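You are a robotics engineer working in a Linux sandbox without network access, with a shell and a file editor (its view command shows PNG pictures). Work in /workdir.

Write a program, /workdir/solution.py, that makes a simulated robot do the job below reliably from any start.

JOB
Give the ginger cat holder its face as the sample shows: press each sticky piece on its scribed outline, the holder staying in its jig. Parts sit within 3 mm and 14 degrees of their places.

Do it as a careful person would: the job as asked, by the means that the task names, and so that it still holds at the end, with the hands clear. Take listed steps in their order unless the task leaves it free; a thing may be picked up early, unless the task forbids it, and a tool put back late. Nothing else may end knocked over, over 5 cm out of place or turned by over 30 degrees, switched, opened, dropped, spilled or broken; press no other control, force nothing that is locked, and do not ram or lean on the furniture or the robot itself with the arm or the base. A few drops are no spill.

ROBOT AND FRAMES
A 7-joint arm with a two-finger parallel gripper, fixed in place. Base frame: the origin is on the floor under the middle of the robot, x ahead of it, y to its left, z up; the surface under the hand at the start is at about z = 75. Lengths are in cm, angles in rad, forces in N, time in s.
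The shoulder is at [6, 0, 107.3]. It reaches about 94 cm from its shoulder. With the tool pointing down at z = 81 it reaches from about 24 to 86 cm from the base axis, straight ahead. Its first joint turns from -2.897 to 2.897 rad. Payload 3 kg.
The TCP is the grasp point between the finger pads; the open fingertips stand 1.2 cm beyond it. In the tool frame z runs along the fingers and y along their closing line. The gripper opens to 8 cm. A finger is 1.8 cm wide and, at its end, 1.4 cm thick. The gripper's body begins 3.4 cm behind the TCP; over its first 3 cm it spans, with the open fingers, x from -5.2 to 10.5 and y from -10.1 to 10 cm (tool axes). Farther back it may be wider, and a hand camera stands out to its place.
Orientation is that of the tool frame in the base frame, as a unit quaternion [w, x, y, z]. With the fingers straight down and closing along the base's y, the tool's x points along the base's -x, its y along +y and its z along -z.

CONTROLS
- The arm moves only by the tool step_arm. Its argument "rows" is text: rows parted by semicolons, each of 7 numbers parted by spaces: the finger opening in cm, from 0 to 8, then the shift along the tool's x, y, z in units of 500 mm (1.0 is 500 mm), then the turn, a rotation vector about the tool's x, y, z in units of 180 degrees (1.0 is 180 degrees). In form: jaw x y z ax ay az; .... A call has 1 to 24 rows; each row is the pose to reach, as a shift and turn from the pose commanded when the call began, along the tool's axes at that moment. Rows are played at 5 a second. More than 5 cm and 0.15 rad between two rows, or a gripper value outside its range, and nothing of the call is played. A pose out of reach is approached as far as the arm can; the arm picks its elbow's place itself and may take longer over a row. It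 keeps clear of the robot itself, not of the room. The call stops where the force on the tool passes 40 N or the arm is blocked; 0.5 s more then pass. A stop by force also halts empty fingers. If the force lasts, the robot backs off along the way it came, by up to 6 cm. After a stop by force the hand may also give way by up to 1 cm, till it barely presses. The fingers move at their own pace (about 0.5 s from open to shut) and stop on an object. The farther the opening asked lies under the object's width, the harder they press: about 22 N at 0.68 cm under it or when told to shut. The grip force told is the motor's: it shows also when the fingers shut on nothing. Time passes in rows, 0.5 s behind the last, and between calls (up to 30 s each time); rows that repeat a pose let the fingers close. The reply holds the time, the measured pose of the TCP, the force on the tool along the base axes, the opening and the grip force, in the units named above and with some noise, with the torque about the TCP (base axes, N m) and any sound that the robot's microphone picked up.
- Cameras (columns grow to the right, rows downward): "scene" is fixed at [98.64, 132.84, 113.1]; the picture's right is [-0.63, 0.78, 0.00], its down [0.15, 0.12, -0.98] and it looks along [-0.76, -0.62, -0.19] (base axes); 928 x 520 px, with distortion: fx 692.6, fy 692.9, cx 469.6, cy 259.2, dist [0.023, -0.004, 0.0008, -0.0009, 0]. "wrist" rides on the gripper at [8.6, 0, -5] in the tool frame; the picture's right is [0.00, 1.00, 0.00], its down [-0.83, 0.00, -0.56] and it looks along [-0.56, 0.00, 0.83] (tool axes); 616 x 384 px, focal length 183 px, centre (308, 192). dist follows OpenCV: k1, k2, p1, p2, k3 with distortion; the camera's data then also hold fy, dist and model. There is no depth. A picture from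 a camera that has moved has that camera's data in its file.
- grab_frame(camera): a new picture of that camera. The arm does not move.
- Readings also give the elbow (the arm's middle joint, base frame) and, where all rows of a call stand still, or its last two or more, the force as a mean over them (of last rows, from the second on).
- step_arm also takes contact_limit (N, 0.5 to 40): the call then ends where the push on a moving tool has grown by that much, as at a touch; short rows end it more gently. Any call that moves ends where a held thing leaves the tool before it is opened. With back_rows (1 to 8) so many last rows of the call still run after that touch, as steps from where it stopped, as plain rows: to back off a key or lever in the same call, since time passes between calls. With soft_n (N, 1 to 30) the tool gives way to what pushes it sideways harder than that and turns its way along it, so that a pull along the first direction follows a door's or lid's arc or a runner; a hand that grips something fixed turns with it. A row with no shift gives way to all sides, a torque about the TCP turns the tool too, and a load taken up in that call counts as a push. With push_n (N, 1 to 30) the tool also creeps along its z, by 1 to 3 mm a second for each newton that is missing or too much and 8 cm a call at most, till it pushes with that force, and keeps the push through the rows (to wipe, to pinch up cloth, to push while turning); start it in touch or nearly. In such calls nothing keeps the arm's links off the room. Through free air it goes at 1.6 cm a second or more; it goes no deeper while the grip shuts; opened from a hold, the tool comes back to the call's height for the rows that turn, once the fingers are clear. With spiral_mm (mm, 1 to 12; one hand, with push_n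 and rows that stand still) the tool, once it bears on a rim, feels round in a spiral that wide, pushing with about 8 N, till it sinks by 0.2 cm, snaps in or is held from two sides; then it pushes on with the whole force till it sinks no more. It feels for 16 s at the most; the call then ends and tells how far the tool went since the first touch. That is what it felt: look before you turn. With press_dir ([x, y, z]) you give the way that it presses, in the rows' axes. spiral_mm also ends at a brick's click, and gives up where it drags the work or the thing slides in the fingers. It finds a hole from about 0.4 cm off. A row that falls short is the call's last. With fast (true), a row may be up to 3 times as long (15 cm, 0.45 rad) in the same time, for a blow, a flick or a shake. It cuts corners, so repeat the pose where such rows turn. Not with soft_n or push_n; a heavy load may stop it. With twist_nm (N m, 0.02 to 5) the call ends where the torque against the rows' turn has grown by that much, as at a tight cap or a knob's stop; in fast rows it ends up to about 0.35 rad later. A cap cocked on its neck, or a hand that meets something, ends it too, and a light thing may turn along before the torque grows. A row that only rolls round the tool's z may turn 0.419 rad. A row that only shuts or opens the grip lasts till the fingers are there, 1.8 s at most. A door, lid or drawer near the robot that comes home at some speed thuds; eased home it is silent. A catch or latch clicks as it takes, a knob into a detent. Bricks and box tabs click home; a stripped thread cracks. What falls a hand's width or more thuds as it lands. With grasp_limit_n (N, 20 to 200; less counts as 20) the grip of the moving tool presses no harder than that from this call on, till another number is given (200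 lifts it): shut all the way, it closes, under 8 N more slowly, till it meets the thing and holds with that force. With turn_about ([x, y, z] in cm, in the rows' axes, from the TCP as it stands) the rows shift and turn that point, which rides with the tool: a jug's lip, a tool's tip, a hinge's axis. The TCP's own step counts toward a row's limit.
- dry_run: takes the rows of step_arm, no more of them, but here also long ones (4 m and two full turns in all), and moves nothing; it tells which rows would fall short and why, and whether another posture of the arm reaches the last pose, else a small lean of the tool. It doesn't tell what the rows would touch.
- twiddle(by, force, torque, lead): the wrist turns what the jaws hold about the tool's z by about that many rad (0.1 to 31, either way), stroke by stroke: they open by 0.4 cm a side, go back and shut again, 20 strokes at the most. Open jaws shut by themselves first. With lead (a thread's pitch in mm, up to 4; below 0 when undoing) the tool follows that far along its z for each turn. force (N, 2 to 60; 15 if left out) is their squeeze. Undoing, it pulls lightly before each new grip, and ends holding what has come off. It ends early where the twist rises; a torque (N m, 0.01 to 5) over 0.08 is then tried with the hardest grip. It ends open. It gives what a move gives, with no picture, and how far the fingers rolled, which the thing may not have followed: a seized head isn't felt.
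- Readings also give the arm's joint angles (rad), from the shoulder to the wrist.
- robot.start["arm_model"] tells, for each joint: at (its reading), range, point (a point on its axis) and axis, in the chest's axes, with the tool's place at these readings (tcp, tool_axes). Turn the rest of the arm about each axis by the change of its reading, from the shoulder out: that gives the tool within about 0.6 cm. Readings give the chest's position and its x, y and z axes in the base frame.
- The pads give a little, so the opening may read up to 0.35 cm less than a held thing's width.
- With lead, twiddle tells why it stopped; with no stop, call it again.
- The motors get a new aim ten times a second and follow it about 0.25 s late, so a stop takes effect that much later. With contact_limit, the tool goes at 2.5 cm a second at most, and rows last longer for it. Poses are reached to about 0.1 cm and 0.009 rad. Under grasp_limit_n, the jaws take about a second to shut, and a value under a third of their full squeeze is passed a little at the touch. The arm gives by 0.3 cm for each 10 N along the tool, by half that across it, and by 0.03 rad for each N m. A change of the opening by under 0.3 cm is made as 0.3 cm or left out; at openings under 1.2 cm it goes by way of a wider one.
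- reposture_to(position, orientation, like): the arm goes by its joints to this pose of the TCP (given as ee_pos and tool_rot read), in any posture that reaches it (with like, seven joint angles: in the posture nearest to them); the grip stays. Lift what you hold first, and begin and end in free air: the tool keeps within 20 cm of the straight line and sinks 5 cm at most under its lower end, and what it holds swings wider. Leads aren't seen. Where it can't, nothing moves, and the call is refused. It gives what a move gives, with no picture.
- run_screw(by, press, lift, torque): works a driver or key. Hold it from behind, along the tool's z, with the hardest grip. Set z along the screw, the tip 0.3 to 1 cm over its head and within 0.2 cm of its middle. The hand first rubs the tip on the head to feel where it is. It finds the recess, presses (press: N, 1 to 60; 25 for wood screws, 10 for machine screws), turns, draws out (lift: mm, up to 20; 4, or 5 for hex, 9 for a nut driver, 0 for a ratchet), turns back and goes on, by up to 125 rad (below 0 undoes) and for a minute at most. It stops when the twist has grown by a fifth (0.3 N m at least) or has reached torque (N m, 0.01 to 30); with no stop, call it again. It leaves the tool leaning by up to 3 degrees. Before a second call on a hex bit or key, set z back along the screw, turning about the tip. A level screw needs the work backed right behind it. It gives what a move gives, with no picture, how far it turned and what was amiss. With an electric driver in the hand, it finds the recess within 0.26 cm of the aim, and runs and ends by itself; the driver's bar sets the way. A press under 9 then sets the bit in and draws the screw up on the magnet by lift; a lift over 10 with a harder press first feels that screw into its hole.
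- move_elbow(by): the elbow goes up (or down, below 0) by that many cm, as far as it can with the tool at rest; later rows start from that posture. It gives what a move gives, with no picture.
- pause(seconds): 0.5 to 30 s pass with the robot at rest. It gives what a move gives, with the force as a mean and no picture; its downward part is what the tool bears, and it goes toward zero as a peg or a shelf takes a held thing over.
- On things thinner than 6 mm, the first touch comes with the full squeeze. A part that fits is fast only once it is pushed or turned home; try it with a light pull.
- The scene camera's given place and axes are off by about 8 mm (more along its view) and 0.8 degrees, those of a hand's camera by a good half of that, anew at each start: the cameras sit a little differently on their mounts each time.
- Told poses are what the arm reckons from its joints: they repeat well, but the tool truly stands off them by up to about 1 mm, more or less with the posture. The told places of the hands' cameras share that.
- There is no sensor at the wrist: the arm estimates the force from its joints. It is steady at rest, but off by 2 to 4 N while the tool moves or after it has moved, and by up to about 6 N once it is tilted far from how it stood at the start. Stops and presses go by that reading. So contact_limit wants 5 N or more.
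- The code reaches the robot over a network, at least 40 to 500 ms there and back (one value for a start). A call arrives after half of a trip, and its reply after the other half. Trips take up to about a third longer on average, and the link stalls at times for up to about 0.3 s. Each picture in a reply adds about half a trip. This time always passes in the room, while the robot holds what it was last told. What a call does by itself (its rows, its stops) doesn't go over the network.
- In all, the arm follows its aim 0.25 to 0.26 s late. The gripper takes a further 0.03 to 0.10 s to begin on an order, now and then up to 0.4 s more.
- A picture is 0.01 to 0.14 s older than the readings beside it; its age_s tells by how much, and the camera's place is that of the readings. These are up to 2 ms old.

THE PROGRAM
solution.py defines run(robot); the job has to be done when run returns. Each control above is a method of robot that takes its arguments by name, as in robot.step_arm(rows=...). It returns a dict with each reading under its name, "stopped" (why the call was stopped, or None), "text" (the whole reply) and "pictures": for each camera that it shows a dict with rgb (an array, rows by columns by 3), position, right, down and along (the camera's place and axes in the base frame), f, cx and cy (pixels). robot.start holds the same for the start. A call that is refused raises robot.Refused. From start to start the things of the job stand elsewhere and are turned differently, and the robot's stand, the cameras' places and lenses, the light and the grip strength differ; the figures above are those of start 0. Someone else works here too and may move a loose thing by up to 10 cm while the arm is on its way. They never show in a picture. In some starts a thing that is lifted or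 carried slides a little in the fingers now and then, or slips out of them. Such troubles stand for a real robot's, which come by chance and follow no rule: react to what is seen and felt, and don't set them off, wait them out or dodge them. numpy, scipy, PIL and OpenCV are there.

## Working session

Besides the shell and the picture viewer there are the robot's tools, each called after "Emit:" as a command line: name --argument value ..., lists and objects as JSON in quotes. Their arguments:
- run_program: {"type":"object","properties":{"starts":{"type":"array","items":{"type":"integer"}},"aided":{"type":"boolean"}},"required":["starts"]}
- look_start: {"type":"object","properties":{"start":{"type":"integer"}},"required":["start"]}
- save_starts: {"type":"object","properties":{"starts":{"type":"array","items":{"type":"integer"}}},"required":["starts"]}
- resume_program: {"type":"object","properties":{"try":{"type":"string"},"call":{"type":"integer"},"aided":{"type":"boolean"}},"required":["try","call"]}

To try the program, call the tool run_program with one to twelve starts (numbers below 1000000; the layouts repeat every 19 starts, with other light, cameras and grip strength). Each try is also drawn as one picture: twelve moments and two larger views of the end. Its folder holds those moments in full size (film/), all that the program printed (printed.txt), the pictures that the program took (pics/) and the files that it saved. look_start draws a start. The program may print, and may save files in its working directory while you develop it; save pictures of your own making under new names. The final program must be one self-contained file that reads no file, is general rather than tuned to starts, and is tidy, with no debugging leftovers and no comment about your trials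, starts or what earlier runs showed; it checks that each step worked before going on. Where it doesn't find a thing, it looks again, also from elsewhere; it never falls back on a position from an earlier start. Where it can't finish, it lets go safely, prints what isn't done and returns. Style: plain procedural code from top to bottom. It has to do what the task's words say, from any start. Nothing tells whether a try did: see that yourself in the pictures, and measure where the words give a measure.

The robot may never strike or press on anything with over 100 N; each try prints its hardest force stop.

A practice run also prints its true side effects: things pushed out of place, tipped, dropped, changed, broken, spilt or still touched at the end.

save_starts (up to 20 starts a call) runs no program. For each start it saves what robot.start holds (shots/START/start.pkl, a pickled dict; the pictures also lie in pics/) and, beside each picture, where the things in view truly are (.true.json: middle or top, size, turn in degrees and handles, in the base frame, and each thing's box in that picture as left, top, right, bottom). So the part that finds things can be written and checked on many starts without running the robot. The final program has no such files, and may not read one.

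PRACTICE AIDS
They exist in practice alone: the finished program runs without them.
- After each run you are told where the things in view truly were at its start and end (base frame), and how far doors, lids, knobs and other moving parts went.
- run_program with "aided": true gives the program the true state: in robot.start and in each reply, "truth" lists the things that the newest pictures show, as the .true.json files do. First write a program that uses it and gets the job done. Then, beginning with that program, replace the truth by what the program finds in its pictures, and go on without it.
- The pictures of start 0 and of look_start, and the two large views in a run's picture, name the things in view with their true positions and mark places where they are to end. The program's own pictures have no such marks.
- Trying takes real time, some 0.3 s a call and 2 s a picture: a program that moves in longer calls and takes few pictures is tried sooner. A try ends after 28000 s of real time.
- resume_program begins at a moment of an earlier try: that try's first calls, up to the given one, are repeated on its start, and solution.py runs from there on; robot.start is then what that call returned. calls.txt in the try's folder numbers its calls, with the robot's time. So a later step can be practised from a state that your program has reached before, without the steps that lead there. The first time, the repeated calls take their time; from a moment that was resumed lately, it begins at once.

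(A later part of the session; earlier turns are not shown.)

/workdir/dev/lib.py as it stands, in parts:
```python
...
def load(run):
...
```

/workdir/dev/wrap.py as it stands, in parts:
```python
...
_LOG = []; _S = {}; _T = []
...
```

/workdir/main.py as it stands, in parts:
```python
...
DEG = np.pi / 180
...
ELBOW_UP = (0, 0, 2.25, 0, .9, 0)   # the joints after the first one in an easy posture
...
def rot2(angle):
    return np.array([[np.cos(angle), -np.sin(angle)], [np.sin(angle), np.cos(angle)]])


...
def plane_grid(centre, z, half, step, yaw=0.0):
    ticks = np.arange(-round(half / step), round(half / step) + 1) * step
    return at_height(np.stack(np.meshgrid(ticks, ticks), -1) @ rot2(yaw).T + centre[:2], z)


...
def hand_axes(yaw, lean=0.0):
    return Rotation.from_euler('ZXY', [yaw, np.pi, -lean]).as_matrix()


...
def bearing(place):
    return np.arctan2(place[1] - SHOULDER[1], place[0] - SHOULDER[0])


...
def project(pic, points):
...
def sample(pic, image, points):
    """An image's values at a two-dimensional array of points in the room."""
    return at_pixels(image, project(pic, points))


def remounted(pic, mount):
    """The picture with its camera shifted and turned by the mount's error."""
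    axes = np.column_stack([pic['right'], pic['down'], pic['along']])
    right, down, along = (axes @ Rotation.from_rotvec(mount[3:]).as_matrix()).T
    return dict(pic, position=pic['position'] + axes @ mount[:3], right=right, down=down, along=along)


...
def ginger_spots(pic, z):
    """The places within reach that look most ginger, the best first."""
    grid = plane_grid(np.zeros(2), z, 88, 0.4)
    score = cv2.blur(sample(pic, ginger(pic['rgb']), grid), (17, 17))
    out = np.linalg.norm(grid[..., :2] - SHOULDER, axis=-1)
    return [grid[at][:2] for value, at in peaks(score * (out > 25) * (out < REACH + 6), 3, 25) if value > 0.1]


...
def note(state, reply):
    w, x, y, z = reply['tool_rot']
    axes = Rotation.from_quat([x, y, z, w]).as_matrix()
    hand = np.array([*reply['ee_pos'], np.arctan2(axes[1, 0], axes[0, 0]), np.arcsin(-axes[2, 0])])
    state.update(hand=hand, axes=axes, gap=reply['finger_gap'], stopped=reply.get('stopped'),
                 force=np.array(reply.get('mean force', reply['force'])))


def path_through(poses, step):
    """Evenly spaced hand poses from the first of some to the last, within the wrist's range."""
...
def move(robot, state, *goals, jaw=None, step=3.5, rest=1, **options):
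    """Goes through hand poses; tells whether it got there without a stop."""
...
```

View /tmp/a.png

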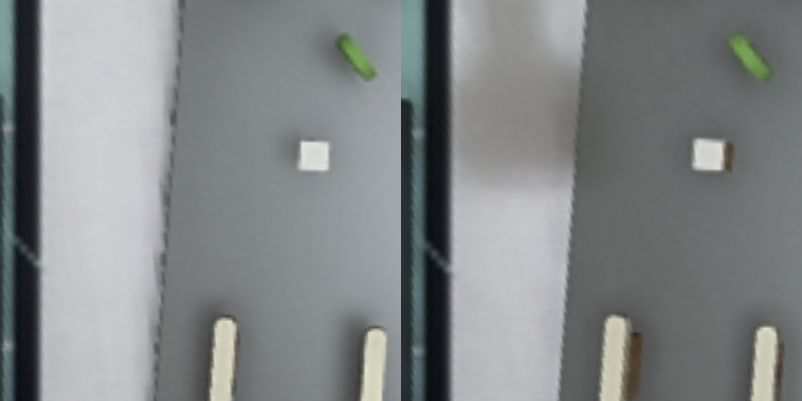

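```bash
cd /workdir; grep -n "search_pieces" runs/025_start112/trace.txt | cut -c1-170 | sed -n 2,6p; python - <<'E'
import pickle,numpy as np,cv2
import main as M
D=pickle.load(open('runs/025_start112/log.pkl','rb')); L=D['log']
ims=[];ns=[]
for e in L:
    if e['name']=='grab_frame' and 'wrist' in e['reply']['pictures'] and e['n']>54:
        pic=M.remounted(e['reply']['pictures']['wrist'],e['st']['mount'])
        uv=M.project(pic,np.array([28.7,58.9,75.9]))
        d=np.linalg.norm(pic['position'][:2]-[28.7,58.9])
        if d<7 and 0<uv[0]<616 and 0<uv[1]<384:
            g=M.plane_grid(np.array([30.,60]),75.9,4,.035)
            im=np.ascontiguousarray(M.sample(pic,pic['rgb'],g)[::-1]); cv2.putText(im,str(e['n']),(5,20),0,.6,(255,0,0),2); ims.append(im)
ims=ims[:10]
while len(ims)%5: ims.append(ims[0]*0)
cv2.imwrite('/tmp/a.png',np.vstack([np.hstack(ims[k:k+5]) for k in range(0,len(ims),5)])[...,::-1])
E
```

```text
14: 54  97.9 search_pieces (19 8) ear:[19.1  3.6 76.4] nose:[16.5  8.6 76.4] eye:[12.9  8.8 76.4] whisker:[12.2 -1.4 76.5] [15.8 -1.6 76.5] [19.4 -1.9 76.6] [23.  -2.1 76
45:151 281.9 search_pieces (15 0) ear: nose: eye: whisker:[19.4 -2.2 76.6] [23.  -2.5 76.6]
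46:155 287.5 search_pieces (15 11) ear: nose: eye: whisker:[19.4 -2.2 76.6] [23.  -2.5 76.6] [ 5.8 29.4 75.3]
47:159 293.4 search_pieces (15 -11) ear: nose: eye: whisker:[19.4 -2.2 76.6] [23.  -2.5 76.6] [ 5.8 29.4 75.3]
48:163 299.5 search_pieces (3 0) ear: nose: eye: whisker:[19.4 -2.2 76.6] [23.  -2.5 76.6] [ 5.8 29.4 75.3]
```

View /tmp/a.png

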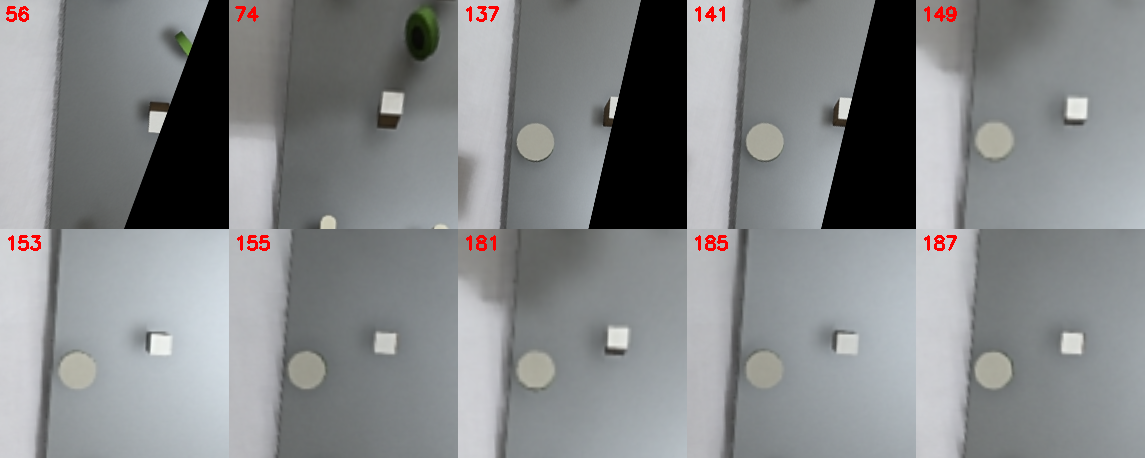

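```bash
cd /workdir; cat > dev/exp11.py <<'E'

def _experiment(robot):
    state = {'jaw': 8.0, 'top': 76.2}
    note(state, robot.start)
    def show(tag, r):
        note(state, r); print(tag, r['ee_pos'], r['joint angles'], r['elbow'], r['clock'], [l[:150] for l in r['text'].split('\n') if ':' not in l[:40] or 'reach' in l])
    def rep(tag, goal, like):
        x, y, z, w = Rotation.from_matrix(hand_axes(*goal[3:])).as_quat().tolist()
        try:
            k = dict(like=like) if like else {}
            show(tag, robot.reposture_to(position=goal[:3].tolist(), orientation=[w, x, y, z], **k)); return True
        except robot.Refused as e:
            print(tag, 'REFUSED', e); return False
    spot = np.array([1.2, 64.8]); xy = spot - rot2(bearing(spot)) @ [8, 0]
    goal = np.array([*xy, 100.2, bearing(spot) + np.pi, 0])
    rep('direct', goal, [float(bearing(goal)), *ELBOW_UP])
    h = state['hand']
    try: show('elbow', robot.move_elbow(by=15))
    except robot.Refused as e: print('elbow REFUSED', e)
    rep('direct2', goal, [float(bearing(goal)), *ELBOW_UP])
    h = state['hand']
    out = h + [*rot2(bearing(h)) @ [10, 0], 0, 0, 0]
    move(robot, state, out); print(_LOG[-1]['reply']['joint angles'], state['hand'])
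    try: show('elbow', robot.move_elbow(by=15))
    except robot.Refused as e: print('elbow REFUSED', e)
    rep('direct3', goal, [float(bearing(goal)), *ELBOW_UP])
    state.update(lying={}, pressed={})
E
cat main.py dev/wrap.py dev/exp11.py > solution.py
```

```text
(no output)
```

Emit:
run_program --starts '[111]' --aided true

```text
start 111: the program ran to its end; ended at 7 s after 6 calls; force stops 0; side effects: none; picture: runs/026_start111/film.png
truly, at the start (base frame, cm): nose patch middle [18.6, 75.3, 76.6], turned -2.0 degrees; eye patch middle [15.0, 75.5, 76.6], turned -2.0 degrees; eye patch middle [22.2, 75.2, 76.6], turned -2.0 degrees; ear patch middle [16.7, 70.8, 76.6], turned -2.0 degrees; ear patch middle [21.5, 70.6, 76.6], turned -2.0 degrees; cream whisker middle [14.7, 65.3, 76.6], turned 88.0 degrees; cream whisker middle [18.3, 65.2, 76.6], turned 88.0 degrees; cream whisker middle [21.9, 65.0, 76.6], turned 88.0 degrees; cream whisker middle [25.5, 64.9, 76.6], turned 88.0 degrees; sample middle [-11.2, 65.1, 79.9], turned 0.0 degrees
truly, at the end (base frame, cm): nose patch middle [18.6, 75.3, 76.6], turned -2.0 degrees; eye patch middle [15.0, 75.5, 76.6], turned -2.0 degrees; eye patch middle [22.2, 75.2, 76.6], turned -2.0 degrees; ear patch middle [16.7, 70.8, 76.6], turned -2.0 degrees; ear patch middle [21.5, 70.6, 76.6], turned -2.0 degrees; cream whisker middle [14.7, 65.3, 76.6], turned 88.0 degrees; cream whisker middle [18.3, 65.2, 76.6], turned 88.0 degrees; cream whisker middle [21.9, 65.0, 76.6], turned 88.0 degrees; cream whisker middle [25.5, 64.9, 76.6], turned 88.0 degrees; sample middle [-11.2, 65.1, 79.9], turned 0.0 degrees; rivet press ram middle [-35.0, 79.0, 89.5], slid to -0.0 (shut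 0.0, open 2.6); brown whisker middle [-20.5, 69.4, 75.6], turned 164.0 degrees; rivet press lever middle [-38.4, 82.8, 103.9], turned to -0.0 degrees (shut 0.0, open 55.0); brown cat holder middle [-23.0, 69.4, 75.3], turned -174.0 degrees; nylon mallet middle [-46.3, 74.3, 77.0], turned 89.0 degrees
truly, parts that move: rivet press ram slides from 0 (shut) to 26 (open) mm: -0 at the start, -0 to -0 on the way, -0 at the end; rivet press lever turns from 0 (shut) to 55 (open) degrees: -0 at the start, -0 to -0 on the way, -0 at the end
direct REFUSED it found no way there; nothing moved
elbow [-20.91, 35.32, 106.87] [1.274, -0.487, 0.871, 2.391, 0.408, 1.114, 1.894] [-3.0, -7.79, 137.7] 1.7 ['out of reach, approached as far as the arm can: row 1']
direct2 REFUSED it found no way there; nothing moved
[0.45, -1.042, 1.356, 2.002, 1.004, 1.531, 1.545] [-26.94  43.27 106.81  -3.14   0.  ]
elbow [-26.96, 43.25, 106.84] [0.522, -0.761, 1.435, 2.03, 0.778, 1.333, 1.674] [-16.31, -3.39, 130.9] 6.3 ['out of reach, approached as far as the arm can: row 1']
direct3 REFUSED it found no way there; nothing moved
wall 7 {'search_pieces': 0, 'measure_piece': 0, 'pick': 0, 'lay': 0, 'press': 0, 'track_holder': 0}
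errors
```

```bash
cd /workdir; cat > dev/fk.py <<'E'
import pickle,numpy as np
from scipy.spatial.transform import Rotation as R
np.set_printoptions(precision=2,suppress=True,linewidth=200,floatmode='fixed',sign=' ')
def fk(A,q):
    pts=[np.array(p,float) for p in A['point']]+[np.array(A['tcp'],float)]; ax=[np.array(a,float) for a in A['axis']]; T=np.array(A['tool_axes'],float)
    for i in range(7):
        r=R.from_rotvec(ax[i]/np.linalg.norm(ax[i])*(q[i]-A['at'][i])); c=pts[i].copy()
        for j in range(i+1,8): pts[j]=c+r.apply(pts[j]-c)
        for j in range(i+1,7): ax[j]=r.apply(ax[j])
        T=r.apply(T)
    return np.array(pts)+[0,0,107.3],T
if __name__=='__main__':
    S=pickle.load(open('runs/026_start111/log.pkl','rb'))['start']; A=S['arm_model']
    p=S['pictures']['scene']
    for uv in ((368,285),(400,287),(143,290),(190,312),(240,297)):
        d=np.array(p['along'])+np.array(p['right'])*(uv[0]-p['cx'])/p['f']+np.array(p['down'])*(uv[1]-p['cy'])/p['f']
        print(uv,np.array(p['position'])+d*(74-p['position'][2])/d[2])
    q0=np.array(A['at']); q1=np.array([1.64,.1,0,2.1,0,.9,0])
    for t in np.linspace(0,1,6):
        P,T=fk(A,q0+t*(q1-q0)); print(t.round(1),'elbow',P[3],'wrist',P[4],'tcp',P[7])
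    for q in ([-0.073,-1.337,1.339,2.084,1.251,1.658,-0.386],[0.096,-1.539,1.225,2.29,1.316,1.808,-0.211],[0.661,-1.454,1.21,2.529,1.215,1.674,0.82]):
        P,T=fk(A,np.array(q)); print('elbow',P[3],'wrist',P[4],'tcp',P[7])
E
python dev/fk.py; ls runs/025_start111/film
```

```text
(368, 285) [-19.91  13.87  74.00]
(400, 287) [-23.53  19.87  74.00]
(143, 290) [ 14.98 -14.03  74.00]
(190, 312) [ 15.02   8.81  74.00]
(240, 297) [  3.68   4.87  74.00]
0.0 elbow [ -9.64 -10.83 133.85] wrist [-19.76  26.60 127.57] tcp [-20.91  35.32 106.87]
0.2 elbow [ -4.74  -7.99 137.09] wrist [-15.31  29.44 131.62] tcp [-18.56  39.17 111.60]
0.4 elbow [ -0.51  -3.93 139.06] wrist [-10.27  33.60 132.82] tcp [-14.52  43.86 113.26]
0.6 elbow [   2.68    0.94  139.78] wrist [ -5.37  38.43 131.23] tcp [ -9.49  48.83 111.72]
0.8 elbow [   4.60    6.19  139.34] wrist [ -1.02  43.16 127.34] tcp [ -3.92  53.33 107.49]
1.0 elbow [   5.21   11.33  137.92] wrist [   2.73   47.15  121.99] tcp [   2.06   56.79  101.68]
elbow [-23.64  10.22 116.46] wrist [ -7.67  45.65 122.14] tcp [ -2.54  52.65 101.39]
elbow [-26.10   4.71 111.09] wrist [ -9.83  38.72 122.12] tcp [ -4.49  45.69 101.41]
elbow [-23.25 -12.97 113.87] wrist [-17.96  25.32 120.87] tcp [-15.17  33.74 100.20]
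00_0s.png
01_0s.png
02_0s.png
03_6s.png
04_12s.png
05_18s.png
06_18s.png
07_38s.png
08_39s.png
09_40s.png
10_40s.png
11_41s.png
```

```bash
cd /workdir; python - <<'E'
import cv2,glob,numpy as np
f=sorted(glob.glob('runs/025_start111/film/*'))
ims=[cv2.imread(f[k]) for k in (0,3)]
print(ims[0].shape)
cv2.imwrite('/tmp/a.png',np.hstack([i[:330,:560] for i in ims]))
E
```

```text
(400, 640, 3)
```

View /tmp/a.png

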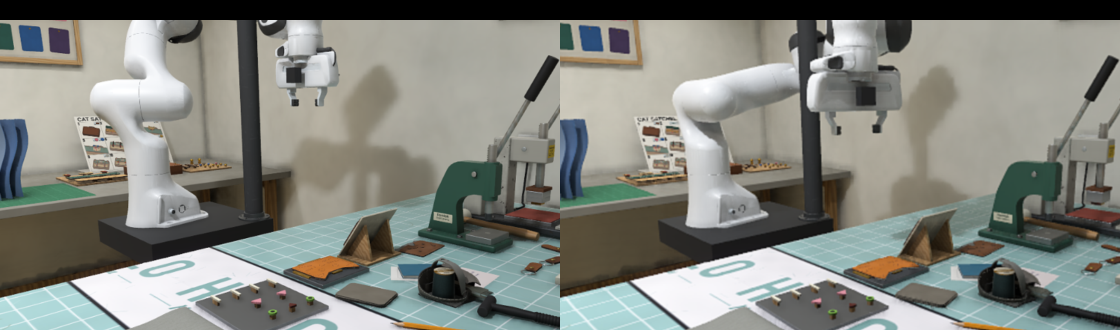

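Emit:
save_starts --starts '[200,201,202,203,204,205,206,207,208,209,210,211,212,213,214,215,216,217,218,219]'

```text
shots/200: start.pkl, pics/000_scene.true.json, pics/000_wrist.true.json
shots/201: start.pkl, pics/000_scene.true.json, pics/000_wrist.true.json
shots/202: start.pkl, pics/000_scene.true.json, pics/000_wrist.true.json
shots/203: start.pkl, pics/000_scene.true.json, pics/000_wrist.true.json
shots/204: start.pkl, pics/000_scene.true.json, pics/000_wrist.true.json
shots/205: start.pkl, pics/000_scene.true.json, pics/000_wrist.true.json
shots/206: start.pkl, pics/000_scene.true.json, pics/000_wrist.true.json
shots/207: start.pkl, pics/000_scene.true.json, pics/000_wrist.true.json
shots/208: start.pkl, pics/000_scene.true.json, pics/000_wrist.true.json
shots/209: start.pkl, pics/000_scene.true.json, pics/000_wrist.true.json
shots/210: start.pkl, pics/000_scene.true.json, pics/000_wrist.true.json
shots/211: start.pkl, pics/000_scene.true.json, pics/000_wrist.true.json
shots/212: start.pkl, pics/000_scene.true.json, pics/000_wrist.true.json
shots/213: start.pkl, pics/000_scene.true.json, pics/000_wrist.true.json
shots/214: start.pkl, pics/000_scene.true.json, pics/000_wrist.true.json
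shots/215: start.pkl, pics/000_scene.true.json, pics/000_wrist.true.json
shots/216: start.pkl, pics/000_scene.true.json, pics/000_wrist.true.json
shots/217: start.pkl, pics/000_scene.true.json, pics/000_wrist.true.json
shots/218: start.pkl, pics/000_scene.true.json, pics/000_wrist.true.json
shots/219: start.pkl, pics/000_scene.true.json, pics/000_wrist.true.json
```

```bash
cd /workdir
cat > dev/exp11.py <<'E'

def _experiment(robot):
    state = {'jaw': 8.0, 'top': 76.2}
    note(state, robot.start)
    state.update(lying={}, pressed={})
    for k, g in enumerate([(35, 40, 125, 30 * DEG, 60 * DEG), (35, 10, 125, -10 * DEG, 60 * DEG)]):
        move(robot, state, np.array(g)); print(state['hand'])
        robot.grab_frame(camera='wrist')
E
cat main.py dev/wrap.py dev/exp11.py > solution.py
```

```text
(no output)
```

Emit:
run_program --starts '[101]' --aided true

```text
start 101: the program ran to its end; ended at 11 s after 5 calls; force stops 0; side effects: none; picture: runs/028_start101/film.png
truly, at the start (base frame, cm): nose patch middle [23.1, 68.4, 76.6], turned 4.0 degrees; eye patch middle [19.5, 68.3, 76.6], turned 4.0 degrees; eye patch middle [26.6, 68.8, 76.6], turned 4.0 degrees; ear patch middle [21.6, 63.8, 76.6], turned 4.0 degrees; ear patch middle [26.4, 64.1, 76.6], turned 4.0 degrees; cream whisker middle [20.2, 58.1, 76.6], turned 94.0 degrees; cream whisker middle [23.8, 58.3, 76.6], turned 94.0 degrees; cream whisker middle [27.4, 58.6, 76.6], turned 94.0 degrees; cream whisker middle [31.0, 58.9, 76.6], turned 94.0 degrees
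truly, at the end (base frame, cm): nose patch middle [23.1, 68.4, 76.6], turned 4.0 degrees; eye patch middle [19.5, 68.3, 76.6], turned 4.0 degrees; eye patch middle [26.6, 68.8, 76.6], turned 4.0 degrees; ear patch middle [21.6, 63.8, 76.6], turned 4.0 degrees; ear patch middle [26.4, 64.1, 76.6], turned 4.0 degrees; cream whisker middle [20.2, 58.1, 76.6], turned 94.0 degrees; cream whisker middle [23.8, 58.3, 76.6], turned 94.0 degrees; cream whisker middle [27.4, 58.6, 76.6], turned 94.0 degrees; cream whisker middle [31.0, 58.9, 76.6], turned 94.0 degrees
[ 35.05  40.07 125.01   0.51   1.05]
[ 35.16   9.98 124.92  -0.16   1.05]
wall 7 {'search_pieces': 0, 'measure_piece': 0, 'pick': 0, 'lay': 0, 'press': 0, 'track_holder': 0}
errors
```

```bash
cd /workdir; python - <<'E'
import pickle,numpy as np,glob,cv2,sys
sys.path.insert(0,'dev'); from fk import *
L=pickle.load(open('runs/028_start101/log.pkl','rb'))['log']
cv2.imwrite('/tmp/a.png',np.hstack([e['reply']['pictures']['wrist']['rgb'] for e in L if e['name']=='grab_frame'])[...,::-1])
for r in sorted(glob.glob('shots/2??/start.pkl')):
    S=pickle.load(open(r,'rb'))
    if S['ee_pos'][0]<10: print(r.split('/')[1],np.array(S['ee_pos']).round(0),np.array(S['joint angles']),np.array(S['elbow']).round(0))
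E
```

```text
201 [-13.00  47.00 107.00] [ 1.27 -0.17  0.66  2.21  0.12  1.07  1.87] [   2.00    3.00  140.00]
204 [   2.00   52.00  100.00] [ 1.62 -0.00  0.03  2.26  0.00  0.89  1.65] [   5.00    8.00  139.00]
205 [ -3.00  48.00 107.00] [ 0.76 -0.28  0.94  2.25  0.26  1.07  1.56] [ -1.00   2.00 139.00]
208 [-18.00  37.00 109.00] [ 1.06 -0.63  0.95  2.37  0.54  1.23  1.70] [ -7.00  -9.00 136.00]
210 [   8.00   49.00  102.00] [ 1.23 -0.11  0.29  2.33  0.04  0.91  1.50] [   5.00    5.00  140.00]
211 [-18.00  45.00 100.00] [ 1.74 -0.02  0.31  2.30  0.01  0.86  2.04] [   2.00    7.00  139.00]
213 [-17.00  38.00 107.00] [ 0.93 -0.71  1.04  2.38  0.63  1.24  1.61] [-10.00 -10.00 134.00]
214 [ -6.00  47.00 103.00] [ 0.78 -0.28  1.02  2.34  0.29  0.97  1.61] [ -2.00   2.00 139.00]
217 [-9.00 42.00 99.00] [ 1.38 -0.21  0.54  2.50  0.15  0.83  1.81] [   2.00    1.00  140.00]
```

View /tmp/a.png

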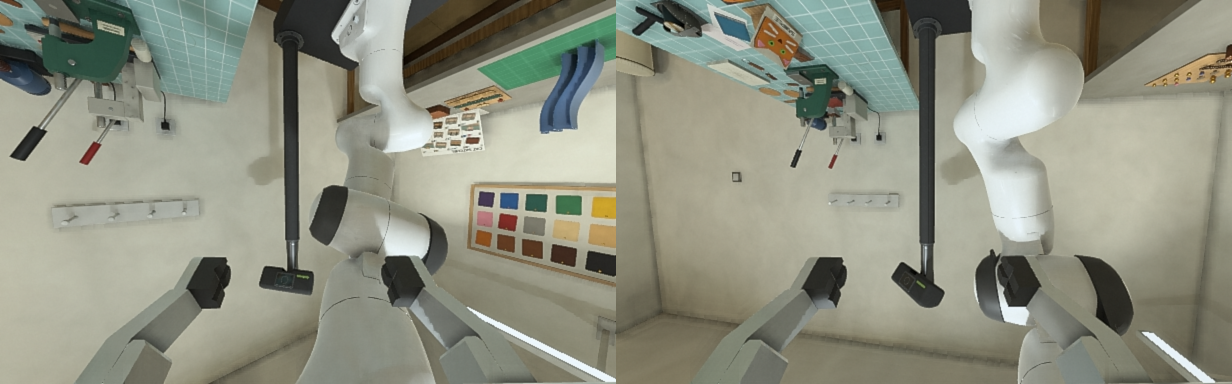

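```bash
cd /workdir; python - <<'E'
import pickle,numpy as np,glob,cv2,sys
sys.path.insert(0,'dev'); from fk import *
L=pickle.load(open('runs/028_start101/log.pkl','rb'))['log']
P=[e['reply']['pictures']['wrist'] for e in L if e['name']=='grab_frame']
def tri(*uvs):
    A=np.zeros((3,3)); b=np.zeros(3)
    for p,uv in zip(P,uvs):
        d=np.array(p['along'])+np.array(p['right'])*(uv[0]-p['cx'])/p['f']+np.array(p['down'])*(uv[1]-p['cy'])/p['f']; d/=np.linalg.norm(d)
        Mx=np.eye(3)-np.outer(d,d); A+=Mx; b+=Mx@p['position']
    return np.linalg.solve(A,b)
print('base',tri((290,40),(927-616,27)),'joint',tri((292,240),(927-616,243)),'top',tri((293,268),(927-616,275)),'box',tri((287,279),(917-616,285)))
m=tri((292,240),(927-616,243))[:2]
def dist(a,b):
    t=np.clip((m-a[:2])@(b-a)[:2]/np.sum((b-a)[:2]**2),0,1); c=a+t*(b-a); v=(b-a)[:2]; w=m-a[:2]
    return np.linalg.norm(c[:2]-m)*np.sign(v[0]*w[1]-v[1]*w[0]), c[2]
for r in ['runs/026_start111/log.pkl']+['shots/%d/start.pkl'%k for k in (208,213,3,5,8,201,211)]:
    S=pickle.load(open(r,'rb')); S=S.get('start',S); A=S['arm_model']
    Q,T=fk(A,np.array(A['at'])); print(r.split('/')[1],'elbow',Q[3],'wrist',Q[4],'tcp',Q[7],'mast side/dist %.1f z %.0f'%dist(Q[3],Q[4]))
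E
```

```text
base [-16.49  17.76  73.25] joint [-16.73  17.61 142.13] top [-16.17  17.47 152.82] box [-14.33  20.59 155.40]
026_start111 elbow [ -9.64 -10.83 133.85] wrist [-19.76  26.60 127.57] tcp [-20.91  35.32 106.87] mast side/dist -0.6 z 129
208 elbow [ -7.10  -9.53 135.66] wrist [-16.42  28.11 129.45] tcp [-17.65  36.85 108.76] mast side/dist 2.8 z 131
213 elbow [-10.14  -9.56 134.04] wrist [-16.35  28.73 127.86] tcp [-16.66  37.52 107.16] mast side/dist 2.2 z 130
3 elbow [   1.10    8.80  138.37] wrist [-15.45  40.01 121.19] tcp [-19.58  47.80 100.50] mast side/dist 11.6 z 131
5 elbow [   3.80    4.36  139.59] wrist [-13.89  37.28 127.50] tcp [-18.08  45.03 106.80] mast side/dist 11.8 z 133
8 elbow [   2.12    3.76  139.51] wrist [-12.23  37.84 126.26] tcp [-15.51  46.01 105.57] mast side/dist 12.0 z 132
201 elbow [   1.51    2.55  139.55] wrist [-10.39  38.21 128.17] tcp [-12.96  46.62 107.47] mast side/dist 12.5 z 133
211 elbow [   2.30    6.67  139.06] wrist [-13.52  37.39 120.37] tcp [-17.53  45.24  99.68] mast side/dist 11.9 z 129
```

Emit:
save_starts --starts '[220,221,222,223,224,225,226,227,228,229,230,231,232,233,234,235,236,237,238,239]'

```text
shots/220: start.pkl, pics/000_scene.true.json, pics/000_wrist.true.json
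shots/221: start.pkl, pics/000_scene.true.json, pics/000_wrist.true.json
shots/222: start.pkl, pics/000_scene.true.json, pics/000_wrist.true.json
shots/223: start.pkl, pics/000_scene.true.json, pics/000_wrist.true.json
shots/224: start.pkl, pics/000_scene.true.json, pics/000_wrist.true.json
shots/225: start.pkl, pics/000_scene.true.json, pics/000_wrist.true.json
shots/226: start.pkl, pics/000_scene.true.json, pics/000_wrist.true.json
shots/227: start.pkl, pics/000_scene.true.json, pics/000_wrist.true.json
shots/228: start.pkl, pics/000_scene.true.json, pics/000_wrist.true.json
shots/229: start.pkl, pics/000_scene.true.json, pics/000_wrist.true.json
shots/230: start.pkl, pics/000_scene.true.json, pics/000_wrist.true.json
shots/231: start.pkl, pics/000_scene.true.json, pics/000_wrist.true.json
shots/232: start.pkl, pics/000_scene.true.json, pics/000_wrist.true.json
shots/233: start.pkl, pics/000_scene.true.json, pics/000_wrist.true.json
shots/234: start.pkl, pics/000_scene.true.json, pics/000_wrist.true.json
shots/235: start.pkl, pics/000_scene.true.json, pics/000_wrist.true.json
shots/236: start.pkl, pics/000_scene.true.json, pics/000_wrist.true.json
shots/237: start.pkl, pics/000_scene.true.json, pics/000_wrist.true.json
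shots/238: start.pkl, pics/000_scene.true.json, pics/000_wrist.true.json
shots/239: start.pkl, pics/000_scene.true.json, pics/000_wrist.true.json
```

Emit:
save_starts --starts '[240,241,242,243,244,245,246,247,248,249,250,251,252,253,254,255,256,257,258,259]'

```text
shots/240: start.pkl, pics/000_scene.true.json, pics/000_wrist.true.json
shots/241: start.pkl, pics/000_scene.true.json, pics/000_wrist.true.json
shots/242: start.pkl, pics/000_scene.true.json, pics/000_wrist.true.json
shots/243: start.pkl, pics/000_scene.true.json, pics/000_wrist.true.json
shots/244: start.pkl, pics/000_scene.true.json, pics/000_wrist.true.json
shots/245: start.pkl, pics/000_scene.true.json, pics/000_wrist.true.json
shots/246: start.pkl, pics/000_scene.true.json, pics/000_wrist.true.json
shots/247: start.pkl, pics/000_scene.true.json, pics/000_wrist.true.json
shots/248: start.pkl, pics/000_scene.true.json, pics/000_wrist.true.json
shots/249: start.pkl, pics/000_scene.true.json, pics/000_wrist.true.json
shots/250: start.pkl, pics/000_scene.true.json, pics/000_wrist.true.json
shots/251: start.pkl, pics/000_scene.true.json, pics/000_wrist.true.json
shots/252: start.pkl, pics/000_scene.true.json, pics/000_wrist.true.json
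shots/253: start.pkl, pics/000_scene.true.json, pics/000_wrist.true.json
shots/254: start.pkl, pics/000_scene.true.json, pics/000_wrist.true.json
shots/255: start.pkl, pics/000_scene.true.json, pics/000_wrist.true.json
shots/256: start.pkl, pics/000_scene.true.json, pics/000_wrist.true.json
shots/257: start.pkl, pics/000_scene.true.json, pics/000_wrist.true.json
shots/258: start.pkl, pics/000_scene.true.json, pics/000_wrist.true.json
shots/259: start.pkl, pics/000_scene.true.json, pics/000_wrist.true.json
```

Emit:
save_starts --starts '[260,261,262,263,264,265,266,267,268,269,270,271,272,273,274,275,276,277,278,279]'

```text
shots/260: start.pkl, pics/000_scene.true.json, pics/000_wrist.true.json
shots/261: start.pkl, pics/000_scene.true.json, pics/000_wrist.true.json
shots/262: start.pkl, pics/000_scene.true.json, pics/000_wrist.true.json
shots/263: start.pkl, pics/000_scene.true.json, pics/000_wrist.true.json
shots/264: start.pkl, pics/000_scene.true.json, pics/000_wrist.true.json
shots/265: start.pkl, pics/000_scene.true.json, pics/000_wrist.true.json
shots/266: start.pkl, pics/000_scene.true.json, pics/000_wrist.true.json
shots/267: start.pkl, pics/000_scene.true.json, pics/000_wrist.true.json
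shots/268: start.pkl, pics/000_scene.true.json, pics/000_wrist.true.json
shots/269: start.pkl, pics/000_scene.true.json, pics/000_wrist.true.json
shots/270: start.pkl, pics/000_scene.true.json, pics/000_wrist.true.json
shots/271: start.pkl, pics/000_scene.true.json, pics/000_wrist.true.json
shots/272: start.pkl, pics/000_scene.true.json, pics/000_wrist.true.json
shots/273: start.pkl, pics/000_scene.true.json, pics/000_wrist.true.json
shots/274: start.pkl, pics/000_scene.true.json, pics/000_wrist.true.json
shots/275: start.pkl, pics/000_scene.true.json, pics/000_wrist.true.json
shots/276: start.pkl, pics/000_scene.true.json, pics/000_wrist.true.json
shots/277: start.pkl, pics/000_scene.true.json, pics/000_wrist.true.json
shots/278: start.pkl, pics/000_scene.true.json, pics/000_wrist.true.json
shots/279: start.pkl, pics/000_scene.true.json, pics/000_wrist.true.json
```

```bash
cd /workdir; cat > dev/mast.py <<'E'
import pickle,numpy as np,glob,sys
sys.path.insert(0,'/workdir/dev'); sys.path.insert(0,'/workdir'); from fk import *
m=np.array([-16.5,17.6])
def dist(a,b):
    t=np.clip((m-a[:2])@(b-a)[:2]/np.sum((b-a)[:2]**2),0,1); c=a+t*(b-a); v=(b-a)[:2]; w=m-a[:2]
    return np.linalg.norm(c[:2]-m)*np.sign(v[0]*w[1]-v[1]*w[0])
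if __name__=='__main__':
  import main as M, json
  bad=0
  for r in sorted(glob.glob('shots/2??/start.pkl')):
    S=pickle.load(open(r,'rb')); A=S['arm_model']
    Q,T=fk(A,np.array(A['at'])); d=dist(Q[3],Q[4])
    if d<11 or abs(A['at'][2])>.9: print(r.split('/')[1],'tcp',Q[7].round(0),np.array(A['at']),'%.1f'%d)
    t=json.load(open(r.replace('start.pkl','pics/000_scene.true.json')))
    t=[x for x in (t if isinstance(t,list) else t['things']) if 'ginger' in x['name']]
    sp=M.ginger_spots(S['pictures']['scene'],76.2)
    if not t or not sp or np.linalg.norm(sp[0]-t[0]['centre'][:2])>8: print('  SPOT',r,sp,t and t[0]['centre'])
E
python dev/mast.py
```

```text
  SPOT shots/201/start.pkl [array([  5.20,  56.80]), array([-19.60, -80.00]), array([ 40.40,  12.80])] []
203 tcp [ 44.00 -26.00 102.00] [ 0.35 -0.30 -0.92  2.40 -0.29  0.95 -0.38] 32.5
205 tcp [ -3.00  48.00 107.00] [ 0.76 -0.28  0.94  2.25  0.25  1.07  1.56] 14.4
208 tcp [-18.00  37.00 109.00] [ 1.06 -0.63  0.95  2.37  0.54  1.23  1.70] 2.6
  SPOT shots/208/start.pkl [array([  8.40,  60.40]), array([ 43.60,   8.80]), array([ 29.20,   9.60])] []
  SPOT shots/209/start.pkl [array([  6.80,  60.40]), array([-18.00, -80.40]), array([ 30.80,   4.40])] []
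  SPOT shots/211/start.pkl [array([  2.80,  65.20]), array([-22.80, -78.80]), array([ 28.40,  16.40])] []
  SPOT shots/212/start.pkl [array([  2.80,  52.80]), array([ 80.80,   2.40]), array([ 70.40,   2.40])] []
213 tcp [-17.00  38.00 107.00] [ 0.92 -0.71  1.04  2.38  0.63  1.24  1.61] 1.9
  SPOT shots/213/start.pkl [array([  2.80,  55.20]), array([-21.60, -79.20]), array([-46.40, -31.20])] []
214 tcp [ -6.00  47.00 103.00] [ 0.78 -0.28  1.02  2.34  0.29  0.97  1.61] 12.5
  SPOT shots/215/start.pkl [array([  4.80,  59.20]), array([ 34.00,  13.20]), array([ 44.00,  14.00])] []
  SPOT shots/216/start.pkl [array([ 42.80,  50.40]), array([ 46.80, -65.60]), array([  8.00, -28.00])] []
  SPOT shots/218/start.pkl [array([ 42.00,  45.60]), array([ 24.40, -42.40]), array([ 10.80, -28.40])] []
  SPOT shots/219/start.pkl [array([  6.00,  55.20]), array([ 85.20, -27.60]), array([ 45.60, -28.00])] []
  SPOT shots/222/start.pkl [array([57.20, -0.40]), array([ 16.40, -37.20]), array([-27.60,  46.00])] []
  SPOT shots/223/start.pkl [array([ 12.40,  65.60]), array([ 45.20,  18.80]), array([ 33.60,  18.80])] []
225 tcp [-21.00  35.00 101.00] [ 0.96 -0.65  1.19  2.45  0.69  1.08  1.70] -0.8
  SPOT shots/225/start.pkl [array([  3.20,  65.20]), array([ 30.40,  11.20]), array([-22.80, -28.40])] []
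  SPOT shots/226/start.pkl [array([ 20.40,  57.60])] []
227 tcp [ -7.00  48.00 106.00] [ 0.70 -0.28  1.09  2.23  0.29  1.06  1.62] 12.1
  SPOT shots/229/start.pkl [array([  2.00,  64.80]), array([ 64.40,  24.00]), array([ 68.80,  33.20])] []
231 tcp [ -9.00  49.00 103.00] [ 0.90 -0.11  0.95  2.26  0.11  0.95  1.79] 14.6
  SPOT shots/233/start.pkl [array([  8.40,  63.60]), array([ 34.80, -11.20]), array([ 25.60, -15.60])] []
  SPOT shots/234/start.pkl [array([  8.80,  61.60]), array([ 59.60, -14.40]), array([-14.40, -78.00])] []
  SPOT shots/235/start.pkl [array([ 44.80,  48.00]), array([ 15.60, -30.80]), array([ 26.40, -41.60])] []
  SPOT shots/240/start.pkl [array([ 21.20,  59.20]), array([-20.80, -79.60]), array([-10.00, -82.40])] []
  SPOT shots/242/start.pkl [array([  9.20,  64.80]), array([ 86.40, -12.40]), array([ 35.60, -13.20])] []
  SPOT shots/243/start.pkl [array([  4.00,  55.20]), array([ 53.20, -25.20]), array([ 32.00, -24.40])] []
246 tcp [-18.00  37.00 109.00] [ 0.93 -0.73  1.04  2.35  0.64  1.29  1.63] 1.0
  SPOT shots/246/start.pkl [array([  8.80,  60.80]), array([-18.00, -80.40]), array([ 32.40,   1.60])] []
247 tcp [ -4.00  50.00 106.00] [ 0.44 -0.32  1.25  2.20  0.34  1.07  1.51] 12.4
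249 tcp [-22.00  37.00 108.00] [ 1.01 -0.60  1.07  2.30  0.56  1.22  1.79] -0.2
  SPOT shots/249/start.pkl [array([  1.20,  65.60])] []
  SPOT shots/250/start.pkl [array([  5.60,  58.40]), array([ 29.20,   9.60]), array([ 39.20,   9.20])] []
  SPOT shots/252/start.pkl [array([  4.00,  68.00]), array([ 61.20,  21.60]), array([ 50.80,  21.60])] []
  SPOT shots/253/start.pkl [array([  5.60,  61.20]), array([84.00, -1.60]), array([74.00, -2.00])] []
  SPOT shots/254/start.pkl [array([ 44.40,  47.60]), array([ 35.60, -19.20]), array([ 28.80, -11.60])] []
  SPOT shots/255/start.pkl [array([  4.00,  53.60]), array([  7.60, -25.20]), array([ 38.00, -24.80])] []
  SPOT shots/256/start.pkl [array([ 41.20,  44.40]), array([ 38.40, -71.60]), array([  7.20, -40.40])] []
267 tcp [-17.00  37.00 110.00] [ 1.10 -0.60  0.90  2.34  0.49  1.24  1.73] 3.3
  SPOT shots/267/start.pkl [array([  2.80,  65.20]), array([ 29.60,  28.40]), array([ 39.60,  28.00])] []
  SPOT shots/268/start.pkl [array([-1.60, 64.80])] []
  SPOT shots/272/start.pkl [array([  8.40,  58.00]), array([78.40, -8.40]), array([68.00, -8.00])] []
  SPOT shots/276/start.pkl [array([  6.80,  55.20]), array([-52.80, -38.80]), array([ 42.40,  13.20])] []
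  SPOT shots/278/start.pkl [array([ 14.80,  57.20]), array([ 62.00,  16.80]), array([ 70.40,  26.40])] []
```

```bash
cd /workdir
cat > dev/exp11.py <<'E'

def _experiment(robot):
    state = {'jaw': 8.0, 'top': 76.2}
    note(state, robot.start)
    state.update(lying={}, pressed={})
    scene = robot.grab_frame(camera='scene')['pictures']['scene']
    spot = ginger_spots(scene, 76.2)[0]; xy = spot - rot2(bearing(spot)) @ [8, 0]
    goal = np.array([*xy, 100.2, bearing(spot) + np.pi, 0])
    x, y, z, w = Rotation.from_matrix(hand_axes(*goal[3:])).as_quat().tolist()
    for k in range(6):
        try:
            note(state, robot.reposture_to(position=goal[:3].tolist(), orientation=[w, x, y, z], like=[float(bearing(goal)), *ELBOW_UP]))
            print('free after', k); break
        except robot.Refused as e:
            note(state, robot.move_elbow(by=15))
            move(robot, state, path_through([state['hand'], goal], 3.5)[:2][-1])
E
cat main.py dev/wrap.py dev/exp11.py > solution.py
cat > dev/mast2.py <<'E'
from mast import *
for r in sorted(glob.glob('runs/%s*/log.pkl'%sys.argv[1])):
    D=pickle.load(open(r,'rb')); A=D['start']['arm_model']; out=[]
    for e in D['log'][:int(sys.argv[2])]:
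        if 'joint angles' in e['reply'] and e['name']!='grab_frame':
            Q,T=fk(A,np.array(e['reply']['joint angles'])); out.append('%s %.1f/%.0f%s'%(e['name'][:4],dist(Q[3],Q[4]),Q[3][2],'!' if 'out of reach' in e['reply']['text'] else ''))
            q=e['reply']['joint angles']
    print(r.split('/')[1],' '.join(out),np.array(q))
E
```

```text
(no output)
```

Emit:
run_program --starts '[111,225,249,246]' --aided true

```text
start 111: the program ran to its end; ended at 21 s after 19 calls; force stops 0; side effects: none; picture: runs/032_start111/film.png
truly, at the start (base frame, cm): nose patch middle [18.6, 75.3, 76.6], turned -2.0 degrees; eye patch middle [15.0, 75.5, 76.6], turned -2.0 degrees; eye patch middle [22.2, 75.2, 76.6], turned -2.0 degrees; ear patch middle [16.7, 70.8, 76.6], turned -2.0 degrees; ear patch middle [21.5, 70.6, 76.6], turned -2.0 degrees; cream whisker middle [14.7, 65.3, 76.6], turned 88.0 degrees; cream whisker middle [18.3, 65.2, 76.6], turned 88.0 degrees; cream whisker middle [21.9, 65.0, 76.6], turned 88.0 degrees; cream whisker middle [25.5, 64.9, 76.6], turned 88.0 degrees; sample middle [-11.2, 65.1, 79.9], turned 0.0 degrees
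truly, at the end (base frame, cm): nose patch middle [18.6, 75.3, 76.6], turned -2.0 degrees; eye patch middle [15.0, 75.5, 76.6], turned -2.0 degrees; eye patch middle [22.2, 75.2, 76.6], turned -2.0 degrees; ear patch middle [16.7, 70.8, 76.6], turned -2.0 degrees; ear patch middle [21.5, 70.6, 76.6], turned -2.0 degrees; cream whisker middle [14.7, 65.3, 76.6], turned 88.0 degrees; cream whisker middle [18.3, 65.2, 76.6], turned 88.0 degrees; cream whisker middle [21.9, 65.0, 76.6], turned 88.0 degrees; cream whisker middle [25.5, 64.9, 76.6], turned 88.0 degrees; sample middle [-11.2, 65.1, 79.9], turned 0.0 degrees; ginger cat holder middle [2.2, 65.9, 76.0], turned 0.0 degrees; steel jig plate middle [2.2, 66.0, 75.5], turned 0.0 degrees; brown whisker middle [-20.5, 69.4, 75.6], turned 164.0 degrees; brown cat holder middle [-23.0, 69.4, 75.3], turned -174.0 degrees; leather patch middle [5.4, 78.7, 75.6], turned -165.0 degrees; leather patch middle [5.5, 78.7, 75.4], turned -164.0 degrees
wall 23 {'search_pieces': 0, 'measure_piece': 0, 'pick': 0, 'lay': 0, 'press': 0, 'track_holder': 0}
errors

start 225: the program ran to its end; ended at 14 s after 19 calls; force stops 0; side effects: none; picture: runs/032_start225/film.png
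truly, at the start (base frame, cm): nose patch middle [18.6, 75.3, 76.6], turned -2.0 degrees; eye patch middle [15.0, 75.5, 76.6], turned -2.0 degrees; eye patch middle [22.2, 75.2, 76.6], turned -2.0 degrees; ear patch middle [16.7, 70.8, 76.6], turned -2.0 degrees; ear patch middle [21.5, 70.6, 76.6], turned -2.0 degrees; cream whisker middle [14.7, 65.3, 76.6], turned 88.0 degrees; cream whisker middle [18.3, 65.2, 76.6], turned 88.0 degrees; cream whisker middle [21.9, 65.0, 76.6], turned 88.0 degrees; cream whisker middle [25.5, 64.9, 76.6], turned 88.0 degrees; sample middle [-11.2, 65.1, 79.9], turned 0.0 degrees; brown whisker middle [-25.4, 68.8, 75.6], turned 28.0 degrees; brown whisker middle [-20.5, 69.4, 75.6], turned 164.0 degrees; brown cat holder middle [-23.0, 69.4, 75.3], turned -174.0 degrees; brown nose middle [-23.1, 70.1, 75.5], turned -174.0 degrees; crooked brown whisker middle [-25.9, 70.9, 75.6], turned -126.0 degrees; brown whisker middle [-20.7, 71.3, 75.6], turned 28.0 degrees
truly, at the end (base frame, cm): nose patch middle [18.6, 75.3, 76.6], turned -2.0 degrees; eye patch middle [15.0, 75.5, 76.6], turned -2.0 degrees; eye patch middle [22.2, 75.2, 76.6], turned -2.0 degrees; ear patch middle [16.7, 70.8, 76.6], turned -2.0 degrees; ear patch middle [21.5, 70.6, 76.6], turned -2.0 degrees; cream whisker middle [14.7, 65.3, 76.6], turned 88.0 degrees; cream whisker middle [18.3, 65.2, 76.6], turned 88.0 degrees; cream whisker middle [21.9, 65.0, 76.6], turned 88.0 degrees; cream whisker middle [25.5, 64.9, 76.6], turned 88.0 degrees; sample middle [-11.2, 65.1, 79.9], turned 0.0 degrees; ginger cat holder middle [2.2, 65.9, 76.0], turned 0.0 degrees; steel jig plate middle [2.2, 66.0, 75.5], turned 0.0 degrees; brown whisker middle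 [-20.5, 69.4, 75.6], turned 164.0 degrees; leather patch middle [5.4, 78.7, 75.6], turned -165.0 degrees; leather patch middle [5.5, 78.7, 75.4], turned -164.0 degrees; leather patch middle [5.1, 78.8, 75.3], turned -166.0 degrees
wall 20 {'search_pieces': 0, 'measure_piece': 0, 'pick': 0, 'lay': 0, 'press': 0, 'track_holder': 0}
errors

start 249: the program ran to its end; ended at 17 s after 19 calls; force stops 0; side effects: none; picture: runs/032_start249/film.png
truly, at the start (base frame, cm): nose patch middle [18.6, 74.6, 76.6], turned -5.0 degrees; eye patch middle [15.0, 75.0, 76.6], turned -5.0 degrees; eye patch middle [22.2, 74.3, 76.6], turned -5.0 degrees; ear patch middle [16.4, 70.2, 76.6], turned -5.0 degrees; ear patch middle [21.2, 69.8, 76.6], turned -5.0 degrees; cream whisker middle [14.1, 64.8, 76.6], turned 85.0 degrees; cream whisker middle [17.7, 64.5, 76.6], turned 85.0 degrees; cream whisker middle [21.3, 64.2, 76.6], turned 85.0 degrees; cream whisker middle [24.9, 63.8, 76.6], turned 85.0 degrees; sample middle [-11.2, 65.2, 79.9], turned 0.0 degrees
truly, at the end (base frame, cm): nose patch middle [18.6, 74.6, 76.6], turned -5.0 degrees; eye patch middle [15.0, 75.0, 76.6], turned -5.0 degrees; eye patch middle [22.2, 74.3, 76.6], turned -5.0 degrees; ear patch middle [16.4, 70.2, 76.6], turned -5.0 degrees; ear patch middle [21.2, 69.8, 76.6], turned -5.0 degrees; cream whisker middle [14.1, 64.8, 76.6], turned 85.0 degrees; cream whisker middle [17.7, 64.5, 76.6], turned 85.0 degrees; cream whisker middle [21.3, 64.2, 76.6], turned 85.0 degrees; cream whisker middle [24.9, 63.8, 76.6], turned 85.0 degrees; sample middle [-11.2, 65.2, 79.9], turned 0.0 degrees; ginger cat holder middle [2.2, 65.9, 76.0], turned 0.0 degrees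; steel jig plate middle [2.2, 66.0, 75.5], turned 0.0 degrees; brown whisker middle [-20.4, 69.4, 75.6], turned 164.0 degrees; brown cat holder middle [-23.0, 69.4, 75.3], turned -174.0 degrees; memo pad middle [-10.6, 78.8, 75.4], turned -134.0 degrees; pattern sheet middle [-9.5, 78.8, 75.0], its own corners [[-9.9, 85.2, 75.2], [-15.7, 80.6, 75.0], [-9.2, 72.3, 75.0], [-3.4, 76.9, 75.0]], 100% lying open
truly, parts that move: rivet press ram slides from 0 (shut) to 26 (open) mm: -0 at the start, -0 to -0 on the way, -0 at the end
wall 20 {'search_pieces': 0, 'measure_piece': 0, 'pick': 0, 'lay': 0, 'press': 0, 'track_holder': 0}
errors

start 246: the program ran to its end; ended at 17 s after 19 calls; force stops 0; side effects: none; picture: runs/032_start246/film.png
truly, at the start (base frame, cm): nose patch middle [22.6, 70.6, 76.6], turned 6.0 degrees; eye patch middle [19.0, 70.2, 76.6], turned 6.0 degrees; eye patch middle [26.1, 71.0, 76.6], turned 6.0 degrees; ear patch middle [21.3, 65.8, 76.6], turned 6.0 degrees; ear patch middle [26.1, 66.4, 76.6], turned 6.0 degrees; cream whisker middle [20.1, 60.1, 76.6], turned 96.0 degrees; cream whisker middle [23.7, 60.5, 76.6], turned 96.0 degrees; cream whisker middle [27.3, 60.9, 76.6], turned 96.0 degrees; cream whisker middle [30.8, 61.3, 76.6], turned 96.0 degrees; sample middle [-6.2, 60.1, 79.9], turned 0.0 degrees; brown whisker middle [-20.4, 63.8, 75.6], turned 28.0 degrees; brown whisker middle [-15.5, 64.4, 75.6], turned 164.0 degrees; rivet press ram middle [-30.0, 74.0, 89.5], slid to -0.0 (shut 0.0, open 2.6); brown cat holder middle [-18.0, 64.4, 75.3], turned -174.0 degrees; crooked brown whisker middle [-20.9, 65.9, 75.6], turned -126.0 degrees; rivet press lever middle [-33.4, 77.8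, 103.9], turned to -0.0 degrees (shut 0.0, open 55.0)
truly, at the end (base frame, cm): nose patch middle [22.6, 70.6, 76.6], turned 6.0 degrees; eye patch middle [19.0, 70.2, 76.6], turned 6.0 degrees; eye patch middle [26.1, 71.0, 76.6], turned 6.0 degrees; ear patch middle [21.3, 65.8, 76.6], turned 6.0 degrees; ear patch middle [26.1, 66.4, 76.6], turned 6.0 degrees; cream whisker middle [20.1, 60.1, 76.6], turned 96.0 degrees; cream whisker middle [23.7, 60.5, 76.6], turned 96.0 degrees; cream whisker middle [27.3, 60.9, 76.6], turned 96.0 degrees; cream whisker middle [30.8, 61.3, 76.6], turned 96.0 degrees; sample middle [-6.2, 60.1, 79.9], turned 0.0 degrees; ginger cat holder middle [7.2, 60.9, 76.0], turned 0.0 degrees; steel jig plate middle [7.2, 61.0, 75.5], turned 0.0 degrees; brown whisker middle [-15.5, 64.4, 75.6], turned 164.0 degrees; leather patch middle [10.4, 73.7, 75.6], turned -165.0 degrees; leather patch middle [10.5, 73.7, 75.4], turned -164.0 degrees; leather patch middle [10.1, 73.8, 75.3], turned -166.0 degrees
truly, parts that move: rivet press ram slides from 0 (shut) to 26 (open) mm: -0 at the start, -0 to -0 on the way, -0 at the end; rivet press lever turns from 0 (shut) to 55 (open) degrees: -0 at the start, -0 to -0 on the way, -0 at the end
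wall 22 {'search_pieces': 0, 'measure_piece': 0, 'pick': 0, 'lay': 0, 'press': 0, 'track_holder': 0}
errors
```

```bash
cd /workdir; python dev/mast2.py $(ls runs | tail -1 | cut -c1-3) 30
```

```text
032_start111 move 2.2/138! step -0.1/132 move 0.6/133! step -1.6/125 move -1.6/125! step -3.6/117 move -3.6/117! step -3.5/117 move -3.5/117! step -3.4/117 move -3.4/117! step -3.6/116! [-0.08 -1.35  1.33  2.08  1.26  1.67 -0.39]
032_start225 move 0.4/136! step -0.6/130 move -0.6/130! step -2.1/123 move -2.1/123! step -3.6/115 move -3.6/115! step -3.5/115 move -3.5/115! step -3.6/115! move -3.6/115! step -3.6/115! [-0.08 -1.38  1.34  2.11  1.29  1.67 -0.34]
032_start246 move 2.1/135! step 0.6/129 move 0.6/129! step -2.3/117 move -2.3/117! step -3.2/111 move -3.2/111! step -3.4/109 move -3.4/109! step -3.1/113! move -3.1/112! step -3.1/112! [-0.13 -1.49  1.25  2.19  1.31  1.78 -0.45]
032_start249 move 0.3/136! step -0.7/132 move -0.7/132! step -2.5/125 move -2.5/125! step -4.2/117 move -3.9/118! step -3.8/117 move -3.8/117! step -3.6/117 move -3.6/117! step -3.6/117! [-0.07 -1.33  1.34  2.06  1.24  1.66 -0.31]
```

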